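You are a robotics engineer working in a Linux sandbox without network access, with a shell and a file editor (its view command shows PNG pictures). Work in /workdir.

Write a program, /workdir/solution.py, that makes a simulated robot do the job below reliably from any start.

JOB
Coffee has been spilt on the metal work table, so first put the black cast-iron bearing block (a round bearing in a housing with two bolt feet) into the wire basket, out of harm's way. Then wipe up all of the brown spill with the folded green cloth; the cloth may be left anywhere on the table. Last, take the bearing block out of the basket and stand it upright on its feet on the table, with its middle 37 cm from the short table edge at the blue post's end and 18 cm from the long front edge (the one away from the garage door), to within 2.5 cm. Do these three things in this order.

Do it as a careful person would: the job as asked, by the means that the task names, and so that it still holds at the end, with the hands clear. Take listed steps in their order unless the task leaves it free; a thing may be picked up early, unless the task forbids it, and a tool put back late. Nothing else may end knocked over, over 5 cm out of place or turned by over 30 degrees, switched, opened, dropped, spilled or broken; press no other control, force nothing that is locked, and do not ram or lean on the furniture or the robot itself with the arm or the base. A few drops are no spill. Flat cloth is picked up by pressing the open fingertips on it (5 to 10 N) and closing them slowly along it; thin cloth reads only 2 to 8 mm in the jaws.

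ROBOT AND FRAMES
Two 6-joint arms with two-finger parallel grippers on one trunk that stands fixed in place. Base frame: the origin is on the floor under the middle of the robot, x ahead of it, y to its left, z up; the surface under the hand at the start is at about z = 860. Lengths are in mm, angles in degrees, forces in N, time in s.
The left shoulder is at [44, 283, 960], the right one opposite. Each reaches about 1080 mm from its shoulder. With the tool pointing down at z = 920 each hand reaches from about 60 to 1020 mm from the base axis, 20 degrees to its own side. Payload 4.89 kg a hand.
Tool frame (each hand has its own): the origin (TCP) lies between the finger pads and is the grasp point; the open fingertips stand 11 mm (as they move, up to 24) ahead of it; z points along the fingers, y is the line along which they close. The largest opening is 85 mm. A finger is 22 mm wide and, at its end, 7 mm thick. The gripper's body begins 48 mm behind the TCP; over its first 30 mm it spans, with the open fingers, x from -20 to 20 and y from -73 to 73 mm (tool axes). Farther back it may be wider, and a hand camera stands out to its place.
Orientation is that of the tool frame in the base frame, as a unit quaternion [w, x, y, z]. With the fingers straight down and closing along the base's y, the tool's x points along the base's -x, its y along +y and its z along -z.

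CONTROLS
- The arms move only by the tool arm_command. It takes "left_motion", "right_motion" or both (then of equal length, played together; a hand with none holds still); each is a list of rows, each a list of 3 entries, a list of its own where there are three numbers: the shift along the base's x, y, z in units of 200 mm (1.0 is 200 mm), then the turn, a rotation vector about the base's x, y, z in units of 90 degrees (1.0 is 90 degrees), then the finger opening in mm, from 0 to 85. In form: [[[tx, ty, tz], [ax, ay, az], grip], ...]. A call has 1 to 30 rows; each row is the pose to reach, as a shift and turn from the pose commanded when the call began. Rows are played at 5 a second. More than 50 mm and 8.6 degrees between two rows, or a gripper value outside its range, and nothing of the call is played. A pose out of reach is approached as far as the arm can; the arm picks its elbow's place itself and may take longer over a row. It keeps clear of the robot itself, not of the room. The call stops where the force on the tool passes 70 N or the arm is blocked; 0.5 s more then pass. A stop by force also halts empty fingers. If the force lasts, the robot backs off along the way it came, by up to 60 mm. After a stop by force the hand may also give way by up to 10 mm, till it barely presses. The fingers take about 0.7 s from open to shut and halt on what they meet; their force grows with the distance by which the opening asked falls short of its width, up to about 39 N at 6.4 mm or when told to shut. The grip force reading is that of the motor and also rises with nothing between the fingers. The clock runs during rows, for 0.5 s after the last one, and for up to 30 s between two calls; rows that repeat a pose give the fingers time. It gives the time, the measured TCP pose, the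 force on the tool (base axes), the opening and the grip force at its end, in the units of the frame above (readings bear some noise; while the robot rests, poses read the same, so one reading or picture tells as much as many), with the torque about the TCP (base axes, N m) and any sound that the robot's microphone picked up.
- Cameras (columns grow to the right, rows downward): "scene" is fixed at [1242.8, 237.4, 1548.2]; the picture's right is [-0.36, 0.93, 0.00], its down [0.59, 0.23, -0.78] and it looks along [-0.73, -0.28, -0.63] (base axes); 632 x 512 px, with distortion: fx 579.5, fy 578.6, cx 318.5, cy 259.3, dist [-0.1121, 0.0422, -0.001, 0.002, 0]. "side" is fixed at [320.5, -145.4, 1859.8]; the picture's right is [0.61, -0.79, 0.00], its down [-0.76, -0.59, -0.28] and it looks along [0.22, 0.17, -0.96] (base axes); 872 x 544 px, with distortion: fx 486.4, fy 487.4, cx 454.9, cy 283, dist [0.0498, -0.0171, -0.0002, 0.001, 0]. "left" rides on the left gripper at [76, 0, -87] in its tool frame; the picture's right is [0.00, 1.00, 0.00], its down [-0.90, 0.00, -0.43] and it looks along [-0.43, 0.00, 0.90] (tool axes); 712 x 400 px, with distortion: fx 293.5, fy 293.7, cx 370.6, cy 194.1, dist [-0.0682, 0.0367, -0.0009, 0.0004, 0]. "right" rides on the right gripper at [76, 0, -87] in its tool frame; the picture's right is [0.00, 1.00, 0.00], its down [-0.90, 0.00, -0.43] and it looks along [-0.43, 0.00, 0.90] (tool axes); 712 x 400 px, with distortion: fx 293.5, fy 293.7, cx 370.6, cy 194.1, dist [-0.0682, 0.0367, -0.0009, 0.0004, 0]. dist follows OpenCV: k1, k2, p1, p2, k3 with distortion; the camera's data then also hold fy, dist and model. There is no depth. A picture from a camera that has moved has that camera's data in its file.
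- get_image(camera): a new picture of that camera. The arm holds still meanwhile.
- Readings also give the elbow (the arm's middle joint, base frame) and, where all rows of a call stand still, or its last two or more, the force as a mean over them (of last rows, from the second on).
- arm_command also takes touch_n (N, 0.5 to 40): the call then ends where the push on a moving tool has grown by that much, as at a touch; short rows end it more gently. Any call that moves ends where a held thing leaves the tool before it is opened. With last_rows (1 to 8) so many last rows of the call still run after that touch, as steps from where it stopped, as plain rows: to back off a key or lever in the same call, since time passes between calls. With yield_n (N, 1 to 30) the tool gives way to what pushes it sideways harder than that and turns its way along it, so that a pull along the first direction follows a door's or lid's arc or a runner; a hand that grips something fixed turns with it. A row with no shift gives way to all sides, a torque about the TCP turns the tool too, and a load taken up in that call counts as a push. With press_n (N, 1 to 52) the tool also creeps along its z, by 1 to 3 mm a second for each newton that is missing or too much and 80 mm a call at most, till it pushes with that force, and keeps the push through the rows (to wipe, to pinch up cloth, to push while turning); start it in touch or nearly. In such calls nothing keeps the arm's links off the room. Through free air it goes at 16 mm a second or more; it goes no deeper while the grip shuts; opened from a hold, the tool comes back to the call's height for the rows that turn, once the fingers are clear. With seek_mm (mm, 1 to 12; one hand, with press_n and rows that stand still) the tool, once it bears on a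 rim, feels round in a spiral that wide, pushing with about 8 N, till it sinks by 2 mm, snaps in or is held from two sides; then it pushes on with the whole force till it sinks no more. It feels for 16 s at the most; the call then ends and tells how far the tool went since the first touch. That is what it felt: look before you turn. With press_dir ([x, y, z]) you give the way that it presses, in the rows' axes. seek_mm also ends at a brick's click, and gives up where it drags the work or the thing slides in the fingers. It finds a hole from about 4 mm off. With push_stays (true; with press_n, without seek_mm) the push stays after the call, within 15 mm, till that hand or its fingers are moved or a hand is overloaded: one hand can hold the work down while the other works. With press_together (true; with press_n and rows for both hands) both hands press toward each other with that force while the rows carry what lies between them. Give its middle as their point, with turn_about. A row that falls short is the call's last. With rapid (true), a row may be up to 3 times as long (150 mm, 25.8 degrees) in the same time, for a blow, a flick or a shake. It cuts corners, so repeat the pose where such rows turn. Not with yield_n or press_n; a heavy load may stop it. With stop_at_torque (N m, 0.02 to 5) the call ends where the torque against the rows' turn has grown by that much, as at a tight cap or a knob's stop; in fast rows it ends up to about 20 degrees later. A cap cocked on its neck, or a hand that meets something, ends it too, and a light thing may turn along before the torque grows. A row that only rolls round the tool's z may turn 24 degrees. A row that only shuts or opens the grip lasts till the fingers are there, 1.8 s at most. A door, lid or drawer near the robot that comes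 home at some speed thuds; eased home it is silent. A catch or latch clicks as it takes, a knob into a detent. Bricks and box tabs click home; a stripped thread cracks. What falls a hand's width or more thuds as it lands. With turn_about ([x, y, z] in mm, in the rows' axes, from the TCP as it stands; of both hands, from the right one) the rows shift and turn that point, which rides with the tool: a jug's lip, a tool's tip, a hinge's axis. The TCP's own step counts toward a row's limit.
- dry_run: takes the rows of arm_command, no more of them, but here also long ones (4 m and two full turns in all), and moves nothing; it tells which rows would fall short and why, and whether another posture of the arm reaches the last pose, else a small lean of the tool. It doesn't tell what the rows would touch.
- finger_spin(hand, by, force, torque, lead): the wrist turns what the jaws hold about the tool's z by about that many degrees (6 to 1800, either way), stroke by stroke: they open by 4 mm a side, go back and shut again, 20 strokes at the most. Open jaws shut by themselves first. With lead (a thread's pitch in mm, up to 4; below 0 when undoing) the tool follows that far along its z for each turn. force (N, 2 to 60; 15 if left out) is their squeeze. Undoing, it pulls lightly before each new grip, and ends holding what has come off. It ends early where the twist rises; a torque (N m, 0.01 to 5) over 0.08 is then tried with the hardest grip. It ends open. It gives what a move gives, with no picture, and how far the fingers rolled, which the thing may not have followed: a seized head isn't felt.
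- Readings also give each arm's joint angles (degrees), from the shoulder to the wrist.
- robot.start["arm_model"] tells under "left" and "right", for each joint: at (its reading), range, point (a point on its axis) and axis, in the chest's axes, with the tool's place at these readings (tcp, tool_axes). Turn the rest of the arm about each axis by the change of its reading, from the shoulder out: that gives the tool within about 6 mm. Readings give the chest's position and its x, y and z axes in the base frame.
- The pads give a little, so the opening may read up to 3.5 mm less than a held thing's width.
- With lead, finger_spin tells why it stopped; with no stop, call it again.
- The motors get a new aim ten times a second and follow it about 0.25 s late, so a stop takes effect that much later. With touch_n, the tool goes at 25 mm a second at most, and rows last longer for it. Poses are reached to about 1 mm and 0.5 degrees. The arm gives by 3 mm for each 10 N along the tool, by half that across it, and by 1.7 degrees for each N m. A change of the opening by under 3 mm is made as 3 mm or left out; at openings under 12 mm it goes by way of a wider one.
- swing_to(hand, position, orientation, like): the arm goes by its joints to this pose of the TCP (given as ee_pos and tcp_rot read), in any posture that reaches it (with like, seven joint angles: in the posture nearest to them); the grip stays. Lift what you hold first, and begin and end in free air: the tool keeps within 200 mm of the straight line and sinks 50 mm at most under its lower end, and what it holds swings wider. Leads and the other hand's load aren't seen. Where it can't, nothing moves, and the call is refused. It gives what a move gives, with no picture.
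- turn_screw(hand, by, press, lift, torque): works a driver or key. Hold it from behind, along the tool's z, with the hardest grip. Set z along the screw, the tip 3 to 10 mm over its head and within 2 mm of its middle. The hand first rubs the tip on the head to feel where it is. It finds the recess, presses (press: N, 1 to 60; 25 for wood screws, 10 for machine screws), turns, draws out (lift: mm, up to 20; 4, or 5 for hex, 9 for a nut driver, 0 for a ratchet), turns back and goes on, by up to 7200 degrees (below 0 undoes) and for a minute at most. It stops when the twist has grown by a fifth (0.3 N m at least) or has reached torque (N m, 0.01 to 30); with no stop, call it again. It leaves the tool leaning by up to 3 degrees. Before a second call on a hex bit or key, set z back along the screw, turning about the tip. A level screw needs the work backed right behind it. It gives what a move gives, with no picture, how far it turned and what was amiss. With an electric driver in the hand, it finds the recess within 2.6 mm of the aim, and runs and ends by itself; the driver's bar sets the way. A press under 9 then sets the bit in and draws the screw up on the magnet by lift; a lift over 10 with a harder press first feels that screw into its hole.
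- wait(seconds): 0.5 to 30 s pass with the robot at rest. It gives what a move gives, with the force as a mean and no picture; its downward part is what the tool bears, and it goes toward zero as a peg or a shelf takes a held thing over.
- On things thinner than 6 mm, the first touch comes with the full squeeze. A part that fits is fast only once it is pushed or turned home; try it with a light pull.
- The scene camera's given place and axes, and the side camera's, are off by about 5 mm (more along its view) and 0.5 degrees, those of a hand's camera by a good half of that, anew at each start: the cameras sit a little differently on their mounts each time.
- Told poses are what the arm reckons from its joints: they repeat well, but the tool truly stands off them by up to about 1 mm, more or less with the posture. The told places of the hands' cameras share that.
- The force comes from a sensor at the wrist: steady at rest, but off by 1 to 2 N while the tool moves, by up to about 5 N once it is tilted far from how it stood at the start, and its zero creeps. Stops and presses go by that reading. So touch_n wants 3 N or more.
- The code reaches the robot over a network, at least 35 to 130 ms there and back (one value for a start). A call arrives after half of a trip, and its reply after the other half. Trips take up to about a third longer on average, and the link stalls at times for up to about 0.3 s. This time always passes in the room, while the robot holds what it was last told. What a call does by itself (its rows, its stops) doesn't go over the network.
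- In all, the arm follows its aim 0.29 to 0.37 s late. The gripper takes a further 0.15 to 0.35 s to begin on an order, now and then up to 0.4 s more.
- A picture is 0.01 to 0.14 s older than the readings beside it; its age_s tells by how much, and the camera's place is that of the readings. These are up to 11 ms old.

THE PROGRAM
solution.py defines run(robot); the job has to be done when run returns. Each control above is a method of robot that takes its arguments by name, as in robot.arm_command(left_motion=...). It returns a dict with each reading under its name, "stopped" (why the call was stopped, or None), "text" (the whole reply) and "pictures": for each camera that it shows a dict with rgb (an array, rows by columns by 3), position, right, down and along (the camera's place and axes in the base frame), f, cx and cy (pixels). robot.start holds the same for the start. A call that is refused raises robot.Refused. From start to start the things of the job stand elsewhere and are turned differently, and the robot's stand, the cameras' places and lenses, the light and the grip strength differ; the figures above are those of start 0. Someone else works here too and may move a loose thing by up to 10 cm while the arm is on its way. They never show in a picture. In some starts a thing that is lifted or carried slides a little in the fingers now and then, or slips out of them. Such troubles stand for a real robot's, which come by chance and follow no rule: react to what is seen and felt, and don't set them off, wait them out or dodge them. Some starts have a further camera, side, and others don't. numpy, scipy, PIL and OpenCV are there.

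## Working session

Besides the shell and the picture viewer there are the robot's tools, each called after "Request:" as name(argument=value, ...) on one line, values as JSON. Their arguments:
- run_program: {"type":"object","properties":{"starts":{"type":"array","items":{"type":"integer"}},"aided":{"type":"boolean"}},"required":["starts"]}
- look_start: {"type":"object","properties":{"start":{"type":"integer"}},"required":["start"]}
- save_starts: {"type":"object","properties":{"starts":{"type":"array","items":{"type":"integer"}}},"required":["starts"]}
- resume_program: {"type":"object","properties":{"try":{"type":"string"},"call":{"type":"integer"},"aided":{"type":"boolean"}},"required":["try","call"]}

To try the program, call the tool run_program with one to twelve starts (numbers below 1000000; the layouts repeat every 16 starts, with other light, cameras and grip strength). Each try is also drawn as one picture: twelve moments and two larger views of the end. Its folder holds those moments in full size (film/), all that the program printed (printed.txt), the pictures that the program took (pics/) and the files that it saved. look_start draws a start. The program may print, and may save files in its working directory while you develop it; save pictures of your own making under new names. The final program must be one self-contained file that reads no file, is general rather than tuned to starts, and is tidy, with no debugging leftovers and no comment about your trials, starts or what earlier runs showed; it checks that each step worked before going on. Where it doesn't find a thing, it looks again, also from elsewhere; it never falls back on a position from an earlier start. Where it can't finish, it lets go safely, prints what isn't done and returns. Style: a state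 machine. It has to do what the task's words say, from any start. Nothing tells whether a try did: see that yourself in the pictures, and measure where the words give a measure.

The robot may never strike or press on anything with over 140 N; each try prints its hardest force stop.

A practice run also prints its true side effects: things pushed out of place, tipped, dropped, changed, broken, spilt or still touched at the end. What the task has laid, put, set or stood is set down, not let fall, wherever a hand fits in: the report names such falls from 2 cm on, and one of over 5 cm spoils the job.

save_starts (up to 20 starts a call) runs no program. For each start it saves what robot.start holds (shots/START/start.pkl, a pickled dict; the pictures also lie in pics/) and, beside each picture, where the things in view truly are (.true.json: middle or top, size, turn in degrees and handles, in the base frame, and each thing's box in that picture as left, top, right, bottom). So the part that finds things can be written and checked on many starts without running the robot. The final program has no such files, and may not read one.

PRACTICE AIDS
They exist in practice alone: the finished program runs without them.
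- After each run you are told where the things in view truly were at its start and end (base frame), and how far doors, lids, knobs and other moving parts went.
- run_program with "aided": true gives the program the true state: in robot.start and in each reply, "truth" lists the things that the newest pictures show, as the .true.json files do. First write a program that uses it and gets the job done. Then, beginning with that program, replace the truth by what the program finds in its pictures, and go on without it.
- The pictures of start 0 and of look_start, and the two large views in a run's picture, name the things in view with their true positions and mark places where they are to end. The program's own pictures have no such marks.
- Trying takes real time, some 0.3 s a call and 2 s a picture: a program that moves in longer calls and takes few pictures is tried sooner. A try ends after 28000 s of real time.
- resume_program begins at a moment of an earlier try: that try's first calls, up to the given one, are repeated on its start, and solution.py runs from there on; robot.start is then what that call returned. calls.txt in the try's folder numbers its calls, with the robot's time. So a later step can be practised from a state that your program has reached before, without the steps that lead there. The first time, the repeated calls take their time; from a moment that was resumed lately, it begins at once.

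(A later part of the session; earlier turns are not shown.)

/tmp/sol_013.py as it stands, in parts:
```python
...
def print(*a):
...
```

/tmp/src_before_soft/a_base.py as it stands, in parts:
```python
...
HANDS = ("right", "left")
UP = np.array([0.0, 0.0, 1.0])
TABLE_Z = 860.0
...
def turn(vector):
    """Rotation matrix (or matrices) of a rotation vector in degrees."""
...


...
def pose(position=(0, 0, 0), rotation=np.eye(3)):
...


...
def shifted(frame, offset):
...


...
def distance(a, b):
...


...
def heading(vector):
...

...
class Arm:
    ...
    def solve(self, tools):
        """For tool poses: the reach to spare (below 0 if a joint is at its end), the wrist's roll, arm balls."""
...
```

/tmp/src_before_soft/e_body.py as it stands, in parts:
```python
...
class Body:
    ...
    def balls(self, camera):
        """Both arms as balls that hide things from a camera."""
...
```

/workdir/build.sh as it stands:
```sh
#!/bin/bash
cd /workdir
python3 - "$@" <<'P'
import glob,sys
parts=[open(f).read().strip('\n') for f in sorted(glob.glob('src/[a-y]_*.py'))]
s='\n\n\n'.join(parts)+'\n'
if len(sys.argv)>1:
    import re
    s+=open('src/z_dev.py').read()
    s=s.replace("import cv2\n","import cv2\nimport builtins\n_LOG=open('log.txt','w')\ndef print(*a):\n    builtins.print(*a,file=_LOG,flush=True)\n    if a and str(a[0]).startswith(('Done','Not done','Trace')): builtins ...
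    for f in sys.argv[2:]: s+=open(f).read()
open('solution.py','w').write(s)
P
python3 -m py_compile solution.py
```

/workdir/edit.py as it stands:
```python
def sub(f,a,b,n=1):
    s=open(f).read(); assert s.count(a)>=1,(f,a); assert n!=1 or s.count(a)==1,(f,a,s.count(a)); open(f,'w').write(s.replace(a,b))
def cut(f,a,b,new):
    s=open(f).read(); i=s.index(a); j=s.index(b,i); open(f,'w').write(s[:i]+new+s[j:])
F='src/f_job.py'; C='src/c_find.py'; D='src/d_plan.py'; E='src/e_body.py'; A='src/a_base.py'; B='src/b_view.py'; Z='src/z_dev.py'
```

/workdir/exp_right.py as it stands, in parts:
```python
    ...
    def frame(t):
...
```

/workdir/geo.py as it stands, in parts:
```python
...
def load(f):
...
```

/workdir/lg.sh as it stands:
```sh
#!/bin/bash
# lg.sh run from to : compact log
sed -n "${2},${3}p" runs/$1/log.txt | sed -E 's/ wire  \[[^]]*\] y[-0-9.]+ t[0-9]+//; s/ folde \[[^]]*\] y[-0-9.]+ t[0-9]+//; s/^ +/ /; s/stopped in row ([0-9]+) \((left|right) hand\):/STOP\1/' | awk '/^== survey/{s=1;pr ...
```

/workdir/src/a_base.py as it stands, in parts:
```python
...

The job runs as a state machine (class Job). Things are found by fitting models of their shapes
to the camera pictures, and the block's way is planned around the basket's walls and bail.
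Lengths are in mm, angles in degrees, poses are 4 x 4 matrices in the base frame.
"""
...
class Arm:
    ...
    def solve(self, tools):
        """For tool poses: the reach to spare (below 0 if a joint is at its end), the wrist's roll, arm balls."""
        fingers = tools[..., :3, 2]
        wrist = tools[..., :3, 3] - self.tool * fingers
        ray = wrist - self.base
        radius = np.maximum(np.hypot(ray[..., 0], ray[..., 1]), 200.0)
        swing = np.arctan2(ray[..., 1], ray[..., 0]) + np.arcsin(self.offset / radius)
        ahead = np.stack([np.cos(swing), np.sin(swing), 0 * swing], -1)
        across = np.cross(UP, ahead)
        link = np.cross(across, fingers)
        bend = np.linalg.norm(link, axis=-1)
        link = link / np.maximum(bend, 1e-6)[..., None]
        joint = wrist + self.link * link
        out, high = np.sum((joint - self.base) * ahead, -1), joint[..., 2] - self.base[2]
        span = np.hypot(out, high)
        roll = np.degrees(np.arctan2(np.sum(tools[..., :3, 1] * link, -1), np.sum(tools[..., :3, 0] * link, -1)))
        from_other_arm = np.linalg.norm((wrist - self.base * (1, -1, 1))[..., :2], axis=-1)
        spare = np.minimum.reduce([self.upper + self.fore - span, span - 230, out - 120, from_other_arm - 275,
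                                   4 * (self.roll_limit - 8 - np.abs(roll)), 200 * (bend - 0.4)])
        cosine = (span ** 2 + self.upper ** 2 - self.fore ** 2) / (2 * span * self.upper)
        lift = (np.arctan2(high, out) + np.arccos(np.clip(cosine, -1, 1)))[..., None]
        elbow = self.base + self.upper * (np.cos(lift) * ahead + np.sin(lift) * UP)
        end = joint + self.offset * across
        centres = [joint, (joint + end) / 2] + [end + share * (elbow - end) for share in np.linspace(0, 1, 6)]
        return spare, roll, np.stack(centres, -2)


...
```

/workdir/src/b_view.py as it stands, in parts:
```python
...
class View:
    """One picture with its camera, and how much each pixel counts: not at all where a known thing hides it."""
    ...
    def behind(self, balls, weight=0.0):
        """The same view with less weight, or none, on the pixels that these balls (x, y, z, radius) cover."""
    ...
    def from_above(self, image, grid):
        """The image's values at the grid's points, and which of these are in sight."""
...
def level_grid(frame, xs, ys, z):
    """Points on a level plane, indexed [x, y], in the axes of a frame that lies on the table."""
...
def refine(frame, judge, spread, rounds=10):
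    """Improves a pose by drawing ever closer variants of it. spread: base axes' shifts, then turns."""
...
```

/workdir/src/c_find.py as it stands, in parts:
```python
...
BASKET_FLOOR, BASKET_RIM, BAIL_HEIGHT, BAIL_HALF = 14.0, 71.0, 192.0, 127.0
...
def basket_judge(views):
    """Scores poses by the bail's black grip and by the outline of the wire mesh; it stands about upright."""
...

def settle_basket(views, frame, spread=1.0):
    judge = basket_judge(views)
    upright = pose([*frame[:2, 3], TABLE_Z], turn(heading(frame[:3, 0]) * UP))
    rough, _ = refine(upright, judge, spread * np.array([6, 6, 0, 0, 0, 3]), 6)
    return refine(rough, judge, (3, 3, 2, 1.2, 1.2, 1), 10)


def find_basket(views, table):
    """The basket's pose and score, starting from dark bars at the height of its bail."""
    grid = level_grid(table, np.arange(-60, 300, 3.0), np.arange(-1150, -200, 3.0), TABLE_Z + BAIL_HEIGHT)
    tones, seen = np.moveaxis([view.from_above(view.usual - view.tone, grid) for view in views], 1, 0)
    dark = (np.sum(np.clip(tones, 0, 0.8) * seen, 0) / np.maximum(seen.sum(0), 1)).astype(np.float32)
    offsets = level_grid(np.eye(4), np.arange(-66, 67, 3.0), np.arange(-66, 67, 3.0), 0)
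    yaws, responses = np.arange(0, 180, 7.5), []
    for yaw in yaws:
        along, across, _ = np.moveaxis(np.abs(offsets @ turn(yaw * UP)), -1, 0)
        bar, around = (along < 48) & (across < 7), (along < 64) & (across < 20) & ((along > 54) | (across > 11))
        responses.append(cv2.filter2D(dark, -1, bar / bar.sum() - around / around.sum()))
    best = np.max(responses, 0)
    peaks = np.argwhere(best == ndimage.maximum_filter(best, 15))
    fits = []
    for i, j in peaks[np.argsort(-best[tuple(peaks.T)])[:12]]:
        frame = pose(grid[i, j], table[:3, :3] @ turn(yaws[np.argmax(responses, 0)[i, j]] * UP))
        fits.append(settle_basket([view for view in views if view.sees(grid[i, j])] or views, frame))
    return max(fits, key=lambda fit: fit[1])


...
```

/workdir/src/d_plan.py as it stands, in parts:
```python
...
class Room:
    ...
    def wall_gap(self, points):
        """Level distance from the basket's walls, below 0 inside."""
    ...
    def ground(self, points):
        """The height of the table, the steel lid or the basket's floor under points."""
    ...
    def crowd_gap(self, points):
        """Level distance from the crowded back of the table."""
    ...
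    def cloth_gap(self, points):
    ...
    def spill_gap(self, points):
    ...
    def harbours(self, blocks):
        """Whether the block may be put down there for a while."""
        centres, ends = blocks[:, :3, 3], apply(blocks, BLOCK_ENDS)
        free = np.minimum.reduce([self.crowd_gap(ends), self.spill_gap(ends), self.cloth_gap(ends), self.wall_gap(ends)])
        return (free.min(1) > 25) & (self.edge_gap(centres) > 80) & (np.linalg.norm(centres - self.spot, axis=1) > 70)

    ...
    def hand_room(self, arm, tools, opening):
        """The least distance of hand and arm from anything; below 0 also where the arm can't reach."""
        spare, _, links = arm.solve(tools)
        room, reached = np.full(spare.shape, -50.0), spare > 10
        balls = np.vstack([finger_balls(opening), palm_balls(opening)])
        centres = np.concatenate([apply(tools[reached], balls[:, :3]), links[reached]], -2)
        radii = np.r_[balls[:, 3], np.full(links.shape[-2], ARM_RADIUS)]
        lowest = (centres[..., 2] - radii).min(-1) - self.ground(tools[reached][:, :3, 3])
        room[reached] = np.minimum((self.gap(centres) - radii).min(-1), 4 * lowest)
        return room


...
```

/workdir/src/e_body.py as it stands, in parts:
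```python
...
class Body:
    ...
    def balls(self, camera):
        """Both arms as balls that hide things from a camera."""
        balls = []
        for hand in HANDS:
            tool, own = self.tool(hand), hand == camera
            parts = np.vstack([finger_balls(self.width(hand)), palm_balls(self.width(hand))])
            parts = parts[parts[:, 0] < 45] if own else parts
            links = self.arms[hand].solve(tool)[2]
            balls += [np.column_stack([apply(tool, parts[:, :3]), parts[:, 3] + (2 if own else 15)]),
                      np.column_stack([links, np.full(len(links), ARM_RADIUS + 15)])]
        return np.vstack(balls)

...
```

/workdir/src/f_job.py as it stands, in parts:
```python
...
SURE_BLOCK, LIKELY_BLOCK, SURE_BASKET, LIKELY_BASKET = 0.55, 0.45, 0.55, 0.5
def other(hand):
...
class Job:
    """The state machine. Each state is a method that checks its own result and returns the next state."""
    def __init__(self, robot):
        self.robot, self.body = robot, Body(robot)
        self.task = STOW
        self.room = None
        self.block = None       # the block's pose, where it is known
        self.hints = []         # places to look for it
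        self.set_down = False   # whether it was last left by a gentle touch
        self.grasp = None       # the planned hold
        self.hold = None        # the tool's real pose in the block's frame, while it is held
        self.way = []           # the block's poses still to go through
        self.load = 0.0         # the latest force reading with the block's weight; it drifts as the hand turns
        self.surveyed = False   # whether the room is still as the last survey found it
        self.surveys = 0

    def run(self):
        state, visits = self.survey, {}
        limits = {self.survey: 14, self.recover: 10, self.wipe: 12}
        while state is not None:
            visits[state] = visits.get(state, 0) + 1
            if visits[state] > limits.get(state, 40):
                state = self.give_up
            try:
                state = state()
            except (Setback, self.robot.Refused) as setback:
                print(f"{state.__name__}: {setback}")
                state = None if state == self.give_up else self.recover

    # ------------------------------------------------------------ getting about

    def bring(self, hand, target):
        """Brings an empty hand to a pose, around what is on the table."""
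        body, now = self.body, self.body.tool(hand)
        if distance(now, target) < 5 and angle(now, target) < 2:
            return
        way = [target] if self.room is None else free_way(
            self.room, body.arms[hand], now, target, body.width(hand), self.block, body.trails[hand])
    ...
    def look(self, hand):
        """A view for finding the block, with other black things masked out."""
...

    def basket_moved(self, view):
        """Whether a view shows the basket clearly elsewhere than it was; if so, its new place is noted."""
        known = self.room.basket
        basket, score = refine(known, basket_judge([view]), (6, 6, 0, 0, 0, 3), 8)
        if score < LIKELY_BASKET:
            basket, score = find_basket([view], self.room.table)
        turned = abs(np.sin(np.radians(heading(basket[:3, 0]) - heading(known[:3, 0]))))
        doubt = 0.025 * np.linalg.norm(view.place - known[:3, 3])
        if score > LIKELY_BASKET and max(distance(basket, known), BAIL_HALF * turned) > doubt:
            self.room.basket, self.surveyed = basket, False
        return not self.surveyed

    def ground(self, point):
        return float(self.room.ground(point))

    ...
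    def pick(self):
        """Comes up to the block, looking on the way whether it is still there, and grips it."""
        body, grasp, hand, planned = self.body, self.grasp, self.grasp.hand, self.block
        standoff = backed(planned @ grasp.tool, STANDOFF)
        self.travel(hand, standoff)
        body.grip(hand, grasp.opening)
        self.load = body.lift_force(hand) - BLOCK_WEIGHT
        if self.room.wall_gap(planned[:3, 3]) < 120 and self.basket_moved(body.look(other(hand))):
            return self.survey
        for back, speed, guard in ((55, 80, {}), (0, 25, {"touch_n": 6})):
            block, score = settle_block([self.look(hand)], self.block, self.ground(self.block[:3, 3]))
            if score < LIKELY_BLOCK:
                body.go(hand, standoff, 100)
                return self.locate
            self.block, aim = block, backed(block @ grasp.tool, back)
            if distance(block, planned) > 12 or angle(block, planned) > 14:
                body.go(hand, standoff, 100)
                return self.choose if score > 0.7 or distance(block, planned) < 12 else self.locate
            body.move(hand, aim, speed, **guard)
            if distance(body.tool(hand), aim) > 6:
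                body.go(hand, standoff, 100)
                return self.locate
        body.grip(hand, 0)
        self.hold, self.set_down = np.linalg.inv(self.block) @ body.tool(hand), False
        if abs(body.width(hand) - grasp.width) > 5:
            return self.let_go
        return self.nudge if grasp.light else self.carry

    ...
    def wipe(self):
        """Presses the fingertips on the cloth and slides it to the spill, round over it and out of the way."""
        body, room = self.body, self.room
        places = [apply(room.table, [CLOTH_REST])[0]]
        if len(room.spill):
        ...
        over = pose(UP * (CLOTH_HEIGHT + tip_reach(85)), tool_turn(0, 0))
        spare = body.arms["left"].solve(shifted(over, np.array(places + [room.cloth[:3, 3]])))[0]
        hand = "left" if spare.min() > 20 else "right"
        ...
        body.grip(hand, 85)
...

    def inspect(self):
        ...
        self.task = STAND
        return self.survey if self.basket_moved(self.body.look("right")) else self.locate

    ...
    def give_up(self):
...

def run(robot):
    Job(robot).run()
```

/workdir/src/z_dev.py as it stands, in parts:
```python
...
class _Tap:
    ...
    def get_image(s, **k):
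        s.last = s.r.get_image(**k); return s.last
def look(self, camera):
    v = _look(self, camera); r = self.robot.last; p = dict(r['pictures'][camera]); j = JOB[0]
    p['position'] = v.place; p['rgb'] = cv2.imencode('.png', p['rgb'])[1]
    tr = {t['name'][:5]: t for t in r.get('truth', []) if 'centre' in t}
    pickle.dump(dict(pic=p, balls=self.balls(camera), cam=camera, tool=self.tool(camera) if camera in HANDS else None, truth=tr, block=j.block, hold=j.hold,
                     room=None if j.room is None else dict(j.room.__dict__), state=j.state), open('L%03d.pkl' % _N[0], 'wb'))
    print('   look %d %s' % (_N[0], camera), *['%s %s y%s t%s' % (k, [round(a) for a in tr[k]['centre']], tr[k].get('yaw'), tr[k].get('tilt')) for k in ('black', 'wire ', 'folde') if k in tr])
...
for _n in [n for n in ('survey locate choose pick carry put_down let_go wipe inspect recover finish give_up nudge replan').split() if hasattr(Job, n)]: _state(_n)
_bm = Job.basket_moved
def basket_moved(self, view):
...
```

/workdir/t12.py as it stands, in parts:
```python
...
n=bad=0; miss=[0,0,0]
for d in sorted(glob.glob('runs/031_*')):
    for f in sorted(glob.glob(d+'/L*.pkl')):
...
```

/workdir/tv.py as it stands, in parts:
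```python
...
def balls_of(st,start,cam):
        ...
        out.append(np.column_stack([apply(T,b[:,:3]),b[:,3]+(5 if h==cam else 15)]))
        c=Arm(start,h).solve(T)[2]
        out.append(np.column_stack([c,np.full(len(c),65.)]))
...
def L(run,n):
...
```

```bash
cd /workdir && python3 - <<'E'
exec(open('edit.py').read())
cut(F,'    def basket_moved(self, view):','    def ground(self, point):','''    def basket_moved(self, hand):
        """Whether a hand's camera, or else the scene camera, shows the basket at a new place, which is then noted."""
        known, views, scores = self.room.basket, [], []
        for camera in (hand, "scene"):
            views.append(self.body.look(camera))
            basket, score = follow_basket(views[-1], known)
            scores.append(score)
            if score > LIKELY_BASKET:
                break
        else:
            places = [find_basket([view], self.room.table)[0] for view in views]
            means = [np.mean([follow_basket(view, place)[1] for view in views]) for place in places]
            basket = places[np.argmax(means)] if max(means) > max(np.mean(scores) + 0.12, 0.42) else known
        turned = abs(np.sin(np.radians(heading(basket[:3, 0]) - heading(known[:3, 0]))))
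        doubt = 0.025 * np.linalg.norm(views[-1].place - known[:3, 3])
        if max(distance(basket, known), BAIL_HALF * turned) > doubt:
            self.room.basket, self.surveyed = basket, False
        return not self.surveyed

''')
sub(F,"self.basket_moved(body.look(other(hand)))","self.basket_moved(other(hand))",2)
sub(F,'self.basket_moved(self.body.look("right"))','self.basket_moved("right")')
cut(C,'def settle_basket','def find_basket','''def follow_basket(view, frame):
    """The basket's pose and score if it has at most slid a little from a known pose."""
    return refine(frame, basket_judge([view]), (6, 6, 0, 0, 0, 3), 8)


def settle_basket(views, frame):
    """Refines a guess: first upright, then tilted, since a foot may hang over the table's edge."""
    judge = basket_judge(views)
    upright = pose([*frame[:2, 3], TABLE_Z], turn(heading(frame[:3, 0]) * UP))
    rough, _ = refine(upright, judge, (6, 6, 0, 0, 0, 3), 6)
    return refine(rough, judge, (3, 3, 2, 1.2, 1.2, 1), 10)


''')
sub(E,'''    def look(self, camera):
        picture = self.robot.get_image(camera=camera)["pictures"][camera]
''','''    def look(self, camera):
        """A new view with the arms masked out; a hand's camera is corrected by where it sees its own fingers."""
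        picture = self.robot.get_image(camera=camera)["pictures"][camera]
        if camera not in HANDS:
            return View(picture).behind(self.balls(camera))
''')
# solve: drop the unused roll
sub(A,'''"""For tool poses: the reach to spare (below 0 if a joint is at its end), the wrist's roll, arm balls."""''','''"""For tool poses: the reach to spare (below 0 if a joint is at its end) and the centres of the arm's balls."""''')
sub(A,"return spare, roll, np.stack(centres, -2)","return spare, np.stack(centres, -2)")
sub(D,"spare, _, links = arm.solve(tools)","spare, links = arm.solve(tools)")
sub(E,"links = self.arms[hand].solve(tool)[2]","_, links = self.arms[hand].solve(tool)")
sub(F,'spare = body.arms["left"].solve(shifted(over, np.array(places + [room.cloth[:3, 3]])))[0]','spare, _ = body.arms["left"].solve(shifted(over, np.array(places + [room.cloth[:3, 3]])))')
sub('tv.py','solve(T)[2]','solve(T)[1]')
sub(D,'''        free = np.minimum.reduce([self.crowd_gap(ends), self.spill_gap(ends), self.cloth_gap(ends), self.wall_gap(ends)])
''','''        free = np.min([self.crowd_gap(ends), self.spill_gap(ends), self.cloth_gap(ends), self.wall_gap(ends)], 0)
''')
cut(F,'    def run(self):','    # ------------------------------------------------------------ getting about','''    def run(self):
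        """Goes from state to state. Any fault leads to recover, and too many visits to one state to give_up."""
        state, visits = self.survey, {}
        limits = {self.survey: 20, self.recover: 10, self.wipe: 12}
        while state is not None:
            visits[state] = visits.get(state, 0) + 1
            if visits[state] > limits.get(state, 60):
                state = self.give_up
            try:
                state = state()
            except Exception as fault:
                print(f"Setback in {state.__name__}: {fault!r}")
                state = None if state == self.give_up else self.recover

''')
sub(A,'''The job runs as a state machine (class Job). Things are found by fitting models of their shapes
to the camera pictures, and the block's way is planned around the basket's walls and bail.
''','''The job runs as a state machine (class Job):

    survey -> locate -> choose -> pick -> carry -> put_down -> let_go -> choose     block in the basket
           -> wipe -> inspect                                                       no brown left
           -> locate -> choose -> pick -> carry -> put_down -> let_go -> choose     block on its spot
           -> finish

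A step that didn't work leads back to an earlier state, or to replan, nudge, recover or give_up.
Things are found by fitting models of their shapes to the camera pictures, and the block's way
is planned around the basket's walls and bail.
''')
cut(Z,'_bm = Job.basket_moved','def run(robot):','''_bm, _fb, _FB = Job.basket_moved, follow_basket, []
def follow_basket(v, k):
    r = _fb(v, k); _FB.append('%.2f/%.0f' % (r[1], distance(r[0], JOB[0].room.basket))); return r
def basket_moved(self, hand):
    _FB.clear(); r = _bm(self, hand); print('      BM', self.state, r, *_FB); return r
Job.basket_moved = basket_moved
''')
sub('summ.py',"(\\w+: |Trace","(Setback|\\w+: |Trace")
E
./build.sh dev && awk 'length>120{print FILENAME": "FNR": "length}' src/[a-f]*.py
```

```text
(no output)
```

Request:
run_program(starts=[120,121,122,123,124,125,126,127,131,134], aided=true)

```text
start 120: the program ran to its end; ended at 252 s after 137 calls; force stops 0; side effects: none; picture: runs/032_start120/film.png
truly, at the start (base frame, mm): black pillow block bearing middle [855.0, -22.0, 893.0], turned -90.0 degrees; wire parts basket top [570.0, -310.0, 874.0], turned 0.0 degrees; folded cleaning cloth middle [545.0, 227.0, 870.0], turned -175.0 degrees; table front strip top [575.0, -470.0, 860.0], turned -90.0 degrees; wire parts basket middle [570.0, -310.0, 960.0], turned 0.0 degrees; split coupling cover middle [860.0, 226.0, 892.0], turned -90.0 degrees; dark v-belt sheave middle [854.0, 102.0, 872.0], turned -90.0 degrees; bearing inner ring middle [853.0, -22.0, 892.0], turned to 0.0 degrees (shut 0.0, open 360.0)
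truly, at the end (base frame, mm): black pillow block bearing middle [621.0, -54.0, 893.0], turned -75.0 degrees; wire parts basket top [570.0, -310.0, 874.0], turned 0.0 degrees; folded cleaning cloth middle [610.0, 207.0, 870.0], turned -175.0 degrees; table front strip top [575.0, -470.0, 860.0], turned -90.0 degrees
truly, parts that move: bearing inner ring turns from 0 (shut) to 360 (open) degrees: 0 at the start, -2.9 to 0.9 on the way, 0.7 at the end; long puller jaw turns from -4 (shut) to 45 (open) degrees: -0 at the start, -0 to -0 on the way, -0 at the end; short puller jaw turns from -4 (shut) to 45 (open) degrees: -0 at the start, -0 to -0 on the way, -0 at the end; puller forcing screw turns from 0 (shut) to 6912 (open) degrees: 1440 at the start, 1440 to 1440 on the way, 1440 at the end; puller screw point slides from 0 (shut) to 24 (open) mm: 5 at the start, 5 to 5 on the way, 5 at the end
Done.

start 121: the program ran to its end; ended at 275 s after 133 calls; force stops 0; side effects: none; picture: runs/032_start121/film.png
truly, at the start (base frame, mm): black pillow block bearing middle [873.0, 63.0, 893.0], turned -90.0 degrees; wire parts basket top [553.0, -220.0, 874.0], turned -76.0 degrees; folded cleaning cloth middle [632.0, 287.0, 870.0], turned 101.0 degrees; table front strip top [575.0, -370.0, 860.0], turned -90.0 degrees; wire parts basket middle [553.0, -220.0, 960.0], turned -76.0 degrees
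truly, at the end (base frame, mm): black pillow block bearing middle [623.0, 44.0, 893.0], turned -152.0 degrees; wire parts basket top [553.0, -220.0, 874.0], turned -76.0 degrees; folded cleaning cloth middle [617.0, 301.0, 870.0], turned 102.0 degrees; table front strip top [575.0, -370.0, 860.0], turned -90.0 degrees
truly, parts that move: bearing inner ring turns from 0 (shut) to 360 (open) degrees: 0 at the start, -45.2 to 0.2 on the way, -44.5 at the end; long puller jaw turns from -4 (shut) to 45 (open) degrees: -0 at the start, -0 to -0 on the way, -0 at the end; short puller jaw turns from -4 (shut) to 45 (open) degrees: -0 at the start, -0 to -0 on the way, -0 at the end; puller forcing screw turns from 0 (shut) to 6912 (open) degrees: 1440 at the start, 1440 to 1440 on the way, 1440 at the end; puller screw point slides from 0 (shut) to 24 (open) mm: 5 at the start, 5 to 5 on the way, 5 at the end
Done.

start 122: the program ran to its end; ended at 360 s after 177 calls; force stops 0; side effects: none; picture: runs/032_start122/film.png
truly, at the start (base frame, mm): black pillow block bearing middle [870.0, 30.0, 893.0], turned -90.0 degrees; wire parts basket top [552.0, -259.0, 874.0], turned 172.0 degrees; folded cleaning cloth middle [613.0, 234.0, 870.0], turned -59.0 degrees; table front strip top [575.0, -420.0, 860.0], turned -90.0 degrees; wire parts basket middle [552.0, -259.0, 960.0], turned 172.0 degrees; split coupling cover middle [860.0, 276.0, 892.0], turned -90.0 degrees; bearing inner ring middle [868.0, 30.0, 892.0], turned to 0.0 degrees (shut 0.0, open 360.0); dark v-belt sheave middle [854.0, 152.0, 872.0], turned -90.0 degrees
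truly, at the end (base frame, mm): black pillow block bearing middle [623.0, -8.0, 893.0], turned -53.0 degrees; wire parts basket top [552.0, -259.0, 874.0], turned 172.0 degrees; folded cleaning cloth middle [612.0, 254.0, 870.0], turned -59.0 degrees; table front strip top [575.0, -420.0, 860.0], turned -90.0 degrees
truly, parts that move: bearing inner ring turns from 0 (shut) to 360 (open) degrees: 0 at the start, -36.2 to 0 on the way, -18.8 at the end; long puller jaw turns from -4 (shut) to 45 (open) degrees: -0 at the start, -0 to -0 on the way, -0 at the end; short puller jaw turns from -4 (shut) to 45 (open) degrees: -0 at the start, -0 to -0 on the way, -0 at the end; puller forcing screw turns from 0 (shut) to 6912 (open) degrees: 1440 at the start, 1440 to 1440 on the way, 1440 at the end; puller screw point slides from 0 (shut) to 24 (open) mm: 5 at the start, 5 to 5 on the way, 5 at the end
Done.

start 123: the program ran to its end; ended at 221 s after 106 calls; force stops 0; side effects: none; picture: runs/032_start123/film.png
truly, at the start (base frame, mm): black pillow block bearing middle [873.0, 13.0, 893.0], turned -90.0 degrees; wire parts basket top [536.0, -246.0, 874.0], turned 13.0 degrees; folded cleaning cloth middle [653.0, 267.0, 870.0], turned -84.0 degrees; table front strip top [575.0, -420.0, 860.0], turned -90.0 degrees; wire parts basket middle [536.0, -246.0, 960.0], turned 13.0 degrees; split coupling cover middle [860.0, 276.0, 892.0], turned -90.0 degrees; dark v-belt sheave middle [855.0, 152.0, 872.0], turned -90.0 degrees
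truly, at the end (base frame, mm): black pillow block bearing middle [626.0, -5.0, 893.0], turned -153.0 degrees; wire parts basket top [536.0, -246.0, 874.0], turned 13.0 degrees; folded cleaning cloth middle [618.0, 253.0, 870.0], turned -84.0 degrees; table front strip top [575.0, -420.0, 860.0], turned -90.0 degrees
truly, parts that move: bearing inner ring turns from 0 (shut) to 360 (open) degrees: 0 at the start, -17 to 0.2 on the way, -12.8 at the end; long puller jaw turns from -4 (shut) to 45 (open) degrees: -0 at the start, -0 to -0 on the way, -0 at the end; short puller jaw turns from -4 (shut) to 45 (open) degrees: -0 at the start, -0 to -0 on the way, -0 at the end; puller forcing screw turns from 0 (shut) to 6912 (open) degrees: 1440 at the start, 1440 to 1440 on the way, 1440 at the end; puller screw point slides from 0 (shut) to 24 (open) mm: 5 at the start, 5 to 5 on the way, 5 at the end
Done.

start 124: the program ran to its end; ended at 232 s after 117 calls; force stops 0; side effects: none; picture: runs/032_start124/film.png
truly, at the start (base frame, mm): black pillow block bearing middle [854.0, 20.0, 893.0], turned -90.0 degrees; wire parts basket top [568.0, -272.0, 874.0], turned -178.0 degrees; folded cleaning cloth middle [621.0, 226.0, 870.0], turned -141.0 degrees; table front strip top [575.0, -420.0, 860.0], turned -90.0 degrees; wire parts basket middle [568.0, -272.0, 960.0], turned -178.0 degrees; split coupling cover middle [860.0, 276.0, 892.0], turned -90.0 degrees; dark v-belt sheave middle [855.0, 152.0, 872.0], turned -90.0 degrees; bearing inner ring middle [852.0, 20.0, 892.0], turned to 0.0 degrees (shut 0.0, open 360.0); polished stepped shaft middle [922.0, 126.0, 873.0], turned -90.0 degrees
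truly, at the end (base frame, mm): black pillow block bearing middle [623.0, -2.0, 893.0], turned -73.0 degrees; wire parts basket top [568.0, -272.0, 874.0], turned -178.0 degrees; folded cleaning cloth middle [613.0, 248.0, 870.0], turned -141.0 degrees; table front strip top [575.0, -420.0, 860.0], turned -90.0 degrees
truly, parts that move: bearing inner ring turns from 0 (shut) to 360 (open) degrees: 0 at the start, 0 to 4.1 on the way, 3.9 at the end; long puller jaw turns from -4 (shut) to 45 (open) degrees: -0 at the start, -0 to -0 on the way, -0 at the end; short puller jaw turns from -4 (shut) to 45 (open) degrees: -0 at the start, -0 to -0 on the way, -0 at the end; puller forcing screw turns from 0 (shut) to 6912 (open) degrees: 1440 at the start, 1440 to 1440 on the way, 1440 at the end; puller screw point slides from 0 (shut) to 24 (open) mm: 5 at the start, 5 to 5 on the way, 5 at the end
Done.

start 125: the program ran to its end; ended at 223 s after 105 calls; force stops 0; side effects: none; picture: runs/032_start125/film.png
truly, at the start (base frame, mm): black pillow block bearing middle [823.0, 13.0, 893.0], turned -90.0 degrees; wire parts basket top [508.0, -275.0, 874.0], turned -174.0 degrees; folded cleaning cloth middle [577.0, 273.0, 870.0], turned 166.0 degrees; table front strip top [525.0, -420.0, 860.0], turned -90.0 degrees; wire parts basket middle [508.0, -275.0, 960.0], turned -174.0 degrees; steel spur gear middle [725.0, -555.0, 874.0], turned -90.0 degrees; split coupling cover middle [810.0, 276.0, 892.0], turned -90.0 degrees; bearing inner ring middle [821.0, 13.0, 892.0], turned to 0.0 degrees (shut 0.0, open 360.0); dark v-belt sheave middle [805.0, 152.0, 872.0], turned -90.0 degrees
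truly, at the end (base frame, mm): black pillow block bearing middle [572.0, -5.0, 893.0], turned -160.0 degrees; wire parts basket top [508.0, -275.0, 874.0], turned -174.0 degrees; folded cleaning cloth middle [562.0, 250.0, 870.0], turned 166.0 degrees; table front strip top [525.0, -420.0, 860.0], turned -90.0 degrees
truly, parts that move: bearing inner ring turns from 0 (shut) to 360 (open) degrees: 0 at the start, -0.4 to 0.7 on the way, 0.7 at the end; long puller jaw turns from -4 (shut) to 45 (open) degrees: -0 at the start, -0 to -0 on the way, -0 at the end; short puller jaw turns from -4 (shut) to 45 (open) degrees: -0 at the start, -0 to -0 on the way, -0 at the end; puller forcing screw turns from 0 (shut) to 6912 (open) degrees: 1440 at the start, 1440 to 1440 on the way, 1440 at the end; puller screw point slides from 0 (shut) to 24 (open) mm: 5 at the start, 5 to 5 on the way, 5 at the end
Done.

start 126: the program ran to its end; ended at 226 s after 111 calls; force stops 0; side effects: none; picture: runs/032_start126/film.png
truly, at the start (base frame, mm): black pillow block bearing middle [856.0, -2.0, 893.0], turned -90.0 degrees; wire parts basket top [561.0, -244.0, 874.0], turned -146.0 degrees; folded cleaning cloth middle [642.0, 251.0, 870.0], turned 60.0 degrees; table front strip top [575.0, -420.0, 860.0], turned -90.0 degrees; wire parts basket middle [561.0, -244.0, 960.0], turned -146.0 degrees; split coupling cover middle [860.0, 276.0, 892.0], turned -90.0 degrees; steel spur gear middle [775.0, -555.0, 874.0], turned -90.0 degrees; dark v-belt sheave middle [855.0, 152.0, 872.0], turned -90.0 degrees; set-screw shaft collar middle [750.0, -630.0, 867.0], turned -90.0 degrees
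truly, at the end (base frame, mm): black pillow block bearing middle [624.0, -6.0, 893.0], turned -146.0 degrees; wire parts basket top [561.0, -244.0, 874.0], turned -146.0 degrees; folded cleaning cloth middle [613.0, 248.0, 870.0], turned 60.0 degrees; table front strip top [575.0, -420.0, 860.0], turned -90.0 degrees
truly, parts that move: bearing inner ring turns from 0 (shut) to 360 (open) degrees: 0 at the start, -0.6 to 0.5 on the way, 0.5 at the end; long puller jaw turns from -4 (shut) to 45 (open) degrees: -0 at the start, -0 to -0 on the way, -0 at the end; short puller jaw turns from -4 (shut) to 45 (open) degrees: -0 at the start, -0 to -0 on the way, -0 at the end; puller forcing screw turns from 0 (shut) to 6912 (open) degrees: 1440 at the start, 1440 to 1440 on the way, 1440 at the end; puller screw point slides from 0 (shut) to 24 (open) mm: 5 at the start, 5 to 5 on the way, 5 at the end
Done.

start 127: the program ran to its end; ended at 222 s after 108 calls; force stops 0; side effects: none; picture: runs/032_start127/film.png
truly, at the start (base frame, mm): black pillow block bearing middle [813.0, 77.0, 893.0], turned -90.0 degrees; wire parts basket top [515.0, -198.0, 874.0], turned -25.0 degrees; folded cleaning cloth middle [596.0, 319.0, 870.0], turned 115.0 degrees; table front strip top [525.0, -370.0, 860.0], turned -90.0 degrees; wire parts basket middle [515.0, -198.0, 960.0], turned -25.0 degrees; split coupling cover middle [810.0, 326.0, 892.0], turned -90.0 degrees; dark v-belt sheave middle [805.0, 202.0, 872.0], turned -90.0 degrees; polished stepped shaft middle [872.0, 176.0, 873.0], turned -90.0 degrees; bearing inner ring middle [811.0, 77.0, 892.0], turned to 0.0 degrees (shut 0.0, open 360.0); long puller jaw middle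 [928.0, 185.0, 868.0], turned to -0.0 degrees (shut -4.0, open 45.0); short puller jaw middle [949.0, 153.0, 868.0], turned to -0.0 degrees (shut -4.0, open 45.0); two-jaw gear puller middle [966.0, 183.0, 871.0], turned -146.0 degrees; steel spur gear middle [725.0, -505.0, 874.0], turned -90.0 degrees
truly, at the end (base frame, mm): black pillow block bearing middle [570.0, 46.0, 893.0], turned -55.0 degrees; wire parts basket top [515.0, -198.0, 874.0], turned -25.0 degrees; folded cleaning cloth middle [566.0, 309.0, 870.0], turned 115.0 degrees; table front strip top [525.0, -370.0, 860.0], turned -90.0 degrees
truly, parts that move: bearing inner ring turns from 0 (shut) to 360 (open) degrees: 0 at the start, -13.5 to 0.1 on the way, -12.5 at the end; long puller jaw turns from -4 (shut) to 45 (open) degrees: -0 at the start, -0 to -0 on the way, -0 at the end; short puller jaw turns from -4 (shut) to 45 (open) degrees: -0 at the start, -0 to -0 on the way, -0 at the end; puller forcing screw turns from 0 (shut) to 6912 (open) degrees: 1440 at the start, 1440 to 1440 on the way, 1440 at the end; puller screw point slides from 0 (shut) to 24 (open) mm: 5 at the start, 5 to 5 on the way, 5 at the end
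Done.

start 131: the program ran to its end; ended at 206 s after 103 calls; force stops 0; side effects: none; picture: runs/032_start131/film.png
truly, at the start (base frame, mm): black pillow block bearing middle [923.0, 13.0, 893.0], turned -90.0 degrees; wire parts basket top [601.0, -245.0, 874.0], turned -63.0 degrees; folded cleaning cloth middle [711.0, 227.0, 870.0], turned 143.0 degrees; table front strip top [625.0, -420.0, 860.0], turned -90.0 degrees; wire parts basket middle [601.0, -245.0, 960.0], turned -63.0 degrees
truly, at the end (base frame, mm): black pillow block bearing middle [672.0, -8.0, 893.0], turned -18.0 degrees; wire parts basket top [601.0, -245.0, 874.0], turned -63.0 degrees; folded cleaning cloth middle [665.0, 253.0, 870.0], turned 143.0 degrees; table front strip top [625.0, -420.0, 860.0], turned -90.0 degrees
truly, parts that move: bearing inner ring turns from 0 (shut) to 360 (open) degrees: 0 at the start, -0.6 to 1 on the way, 0.9 at the end; long puller jaw turns from -4 (shut) to 45 (open) degrees: -0 at the start, -0 to -0 on the way, -0 at the end; short puller jaw turns from -4 (shut) to 45 (open) degrees: -0 at the start, -0 to -0 on the way, -0 at the end; puller forcing screw turns from 0 (shut) to 6912 (open) degrees: 1440 at the start, 1440 to 1440 on the way, 1440 at the end; puller screw point slides from 0 (shut) to 24 (open) mm: 5 at the start, 5 to 5 on the way, 5 at the end
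Done.

start 134: the program ran to its end; ended at 286 s after 121 calls; force stops 0; side effects: none; picture: runs/032_start134/film.png
truly, at the start (base frame, mm): black pillow block bearing middle [923.0, 13.0, 893.0], turned -90.0 degrees; wire parts basket top [590.0, -239.0, 868.0], turned 94.0 degrees; folded cleaning cloth middle [715.0, 227.0, 870.0], turned -16.0 degrees; table front strip top [625.0, -420.0, 860.0], turned -90.0 degrees; wire parts basket middle [586.0, -239.0, 954.0], turned 94.0 degrees; split coupling cover middle [910.0, 276.0, 892.0], turned -90.0 degrees; dark v-belt sheave middle [905.0, 152.0, 872.0], turned -90.0 degrees
truly, at the end (base frame, mm): black pillow block bearing middle [668.0, -9.0, 893.0], turned -131.0 degrees; wire parts basket top [590.0, -239.0, 868.0], turned 94.0 degrees; folded cleaning cloth middle [662.0, 251.0, 870.0], turned -36.0 degrees; table front strip top [625.0, -420.0, 860.0], turned -90.0 degrees
truly, parts that move: bearing inner ring turns from 0 (shut) to 360 (open) degrees: 0 at the start, -3.3 to 0.3 on the way, -1.3 at the end; long puller jaw turns from -4 (shut) to 45 (open) degrees: -0 at the start, -0 to -0 on the way, -0 at the end; short puller jaw turns from -4 (shut) to 45 (open) degrees: -0 at the start, -0 to -0 on the way, -0 at the end; puller forcing screw turns from 0 (shut) to 6912 (open) degrees: 1440 at the start, 1440 to 1440 on the way, 1440 at the end; puller screw point slides from 0 (shut) to 24 (open) mm: 5 at the start, 5 to 5 on the way, 5 at the end
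Done.
```

```bash
cd /workdir; python3 summ.py 032 | cut -c1-200; python3 t14.py '032*' | cut -c1-150; grep -h "BM" runs/032_*/log.txt | awk '{n[NF]++} END{for(k in n) print k-3" fits:",n[k]}'; grep "BM" runs/032_*/log.txt | awk 'NF>6 || /True/' | cut -c10-150 | head -20; grep -h "BM" runs/032_*/log.txt | awk 'NF==5{split($5,a,"/"); print a[2]}' | sort -n | tail -5 | tr '\n' ' '
```

```text
032_start120 |SLcp>R>dgcp>dgc|Wi|Lcp>dgc|F min settle 0.72 held 0.64 bask -
032_start121 |SLcp>dgc|Wi|Lcp>gLcp>dgc|F min settle 0.59 held 0.62 bask -
032_start122 |SLcp>R>dgcp>gSLcp>R>R>dgcp>dgc|Wi|Lcp>dgc|F min settle -0.25 held 0.57 bask -
032_start123 |SLcp>dgc|Wi|Lcp>dgc|F min settle 0.69 held 0.62 bask -
032_start124 |SLcp>dgc|Wi|Lcp>dgc|F min settle 0.74 held 0.68 bask -
032_start125 |SLcp>dgc|Wi|Lcp>dgc|F min settle 0.70 held 0.65 bask -
032_start126 |SLcp>dgc|Wi|Lcp>dgc|F min settle 0.72 held 0.60 bask -
032_start127 |SLcp>dgc|Wi|Lcp>dgc|F min settle 0.68 held 0.63 bask -
032_start131 |SLcp>dgc|Wi|Lcp>dgc|F min settle 0.75 held 0.62 bask -
032_start134 |SLcp>dgc|WiWi|Lcp>dgc|F min settle 0.74 held 0.58 bask -
1 fits: 122
2 fits: 18
6 fits: 1
start131/log.txt:      BM carry False 0.39/5 0.47/19 0.36/113 0.18/105 -0.03/609 0.28/609
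8 8 8 19 25 
```

```bash
cd /workdir && python3 - <<'E'
exec(open('edit.py').read())
sub(F,'''        doubt = 0.025 * np.linalg.norm(views[-1].place - known[:3, 3])
        if max(distance(basket, known), BAIL_HALF * turned) > doubt:
            self.room.basket, self.surveyed = basket, False
''','''        doubt = self.doubts[camera] * np.linalg.norm(views[-1].place - known[:3, 3])
        if max(distance(basket, known), BAIL_HALF * turned) > doubt:
            self.room.basket, self.surveyed = basket, False
            self.doubts[camera] *= 1.3
''')
sub(F,'''        self.surveys = 0
''','''        self.surveys = 0
        # Each camera's error as a share of its distance; it grows with each alarm, so that false ones die out.
        self.doubts = {"left": 0.025, "right": 0.025, "scene": 0.033}
''')
E
n=$(grep -n "settle_block.* -0.25" runs/032_start122/log.txt | cut -d: -f1); ./lg.sh 032_start122 $((n-12)) $((n+1)) | grep -v BM; awk '/^== wipe/{s=1} /^== locate/{s=0} s' runs/032_start134/log.txt | grep "table\|look" | sed -E 's/ wire  \[[^]]*\] y[-0-9.]+ t[0-9]+//; s/ black \[[^]]*\] y[-0-9.]+ t[0-9]+//'
```

```text
 look 18 left black [738, 22, 909] y-53.0 t1
 t109.2 r n5 [737  -2 926] yaw 142 err 0.9 w 31.1 f [0.0, 0.1, -4.5]   
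 look 19 right black [735, 5, 922] y-38.0 t1
 held_block [736   4 922] yaw 142 tilt 0 roll 0 0.95
 look 20 left black [735, 5, 922] y-38.0 t1
 t111.8 r n12 [ 685 -126  974] yaw 131 err 66.9 w 0.0 f [0.3, -0.1, 2.6]  STOP8 the held thing left the tool; the commanded pose is now the measured one 
== let_go (task 0)
 t114.6 r n6 [ 685 -126  974] yaw 131 err 0.4 w 47.9 f [0.1, -0.3, 2.2]   
 t117.2 r n9 [ 740 -190 1073] yaw 131 err 0.6 w 47.9 f [-0.4, -0.3, 2.6]   
 look 21 right black [687, -58, 908] y-50.0 t18
 settle_block [ 682 -131  892] yaw 132 tilt 0 roll -0 -0.25
== survey (task 0)
   look 21 left folde [715, 227, 870] y-16.0 t0
   look 22 left folde [715, 227, 870] y-16.0 t0
   look 23 left folde [690, 190, 870] y-36.0 t0
      table [492. 364.] spot [672.  -6.] cloth [691 188 860] yaw 54 tilt 0 roll 0 spill 4 [682.  84. 860.]
   look 24 left folde [690, 190, 870] y-36.0 t0
   look 25 left folde [690, 190, 870] y-36.0 t0
   look 26 left folde [662, 251, 870] y-36.0 t0
   look 27 right folde [662, 251, 870] y-36.0 t0
      table [492. 364.] spot [672.  -6.] cloth [664 250 860] yaw 55 tilt 0 roll 0 spill 0 
```

```bash
cd /workdir && cat > t16.py <<'E'
exec(open('tv.py').read())
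ims=[]
for d in sorted(glob.glob('runs/031_*')+glob.glob('runs/032_*')):
    ks=[int(f[-7:-4]) for f in sorted(glob.glob(d+'/L*.pkl')) if (lambda D:D['state']=='inspect' and D['cam']=='left')(pickle.load(open(f,'rb')))]
    v=L(d[5:],ks[-1]); g=level_grid(v.room.table,np.arange(40,280,1.0),np.arange(-440,-200,1.0),860)
    im=v.from_above(v.rgb.astype(np.float32),g)[0]; im=np.clip(128+2.0*(im*128/np.median(im,axis=(0,1))-128),0,255).astype(np.uint8)[...,::-1].copy()
    cv2.putText(im,d[-3:],(4,16),0,0.5,(0,0,255),1); ims.append(im)
cv2.imwrite('v/a.png',np.vstack([np.hstack(ims[k:k+6]) for k in range(0,18,6)]))
E
python3 t16.py
```

```text
(no output)
```

View /workdir/v/a.png

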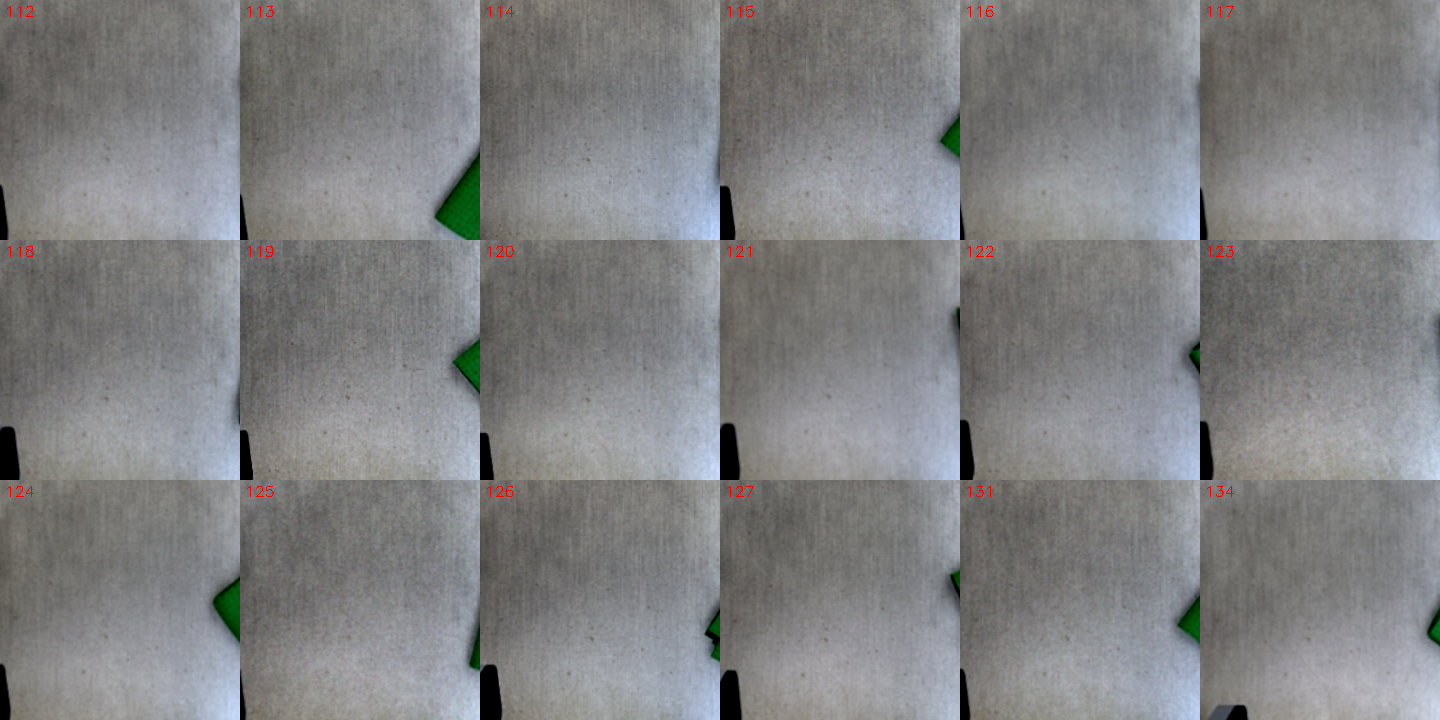

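```bash
cd /workdir && cat build.sh && ./build.sh && wc solution.py && grep -n -i -E "truth|pickle|open\(|log\(|dev|debug|imwrite" solution.py; python -c "import solution; print('ok')"; python -m pyflakes solution.py 2>&1 | head
```

```text
#!/bin/bash
cd /workdir
python3 - "$@" <<'P'
import glob,sys
parts=[open(f).read().strip('\n') for f in sorted(glob.glob('src/[a-y]_*.py'))]
s='\n\n\n'.join(parts)+'\n'
if len(sys.argv)>1:
    import re
    s+=open('src/z_dev.py').read()
    s=s.replace("import cv2\n","import cv2\nimport builtins\n_LOG=open('log.txt','w')\ndef print(*a):\n    builtins.print(*a,file=_LOG,flush=True)\n    if a and str(a[0]).startswith(('Done','Not done','Trace')): builtins.print(*a)\n",1)
    for f in sys.argv[2:]: s+=open(f).read()
open('solution.py','w').write(s)
P
python3 -m py_compile solution.py
 1602  9788 80342 solution.py
206:        self.colour = np.log(rgb + 12.0)
207:        self.tone = np.log(rgb.mean(2) + 12.0)
212:        self.calm = -np.log(cv2.GaussianBlur(detail, (0, 0), 1.2) + 0.012)
ok
python3.13: No module named pyflakes
```

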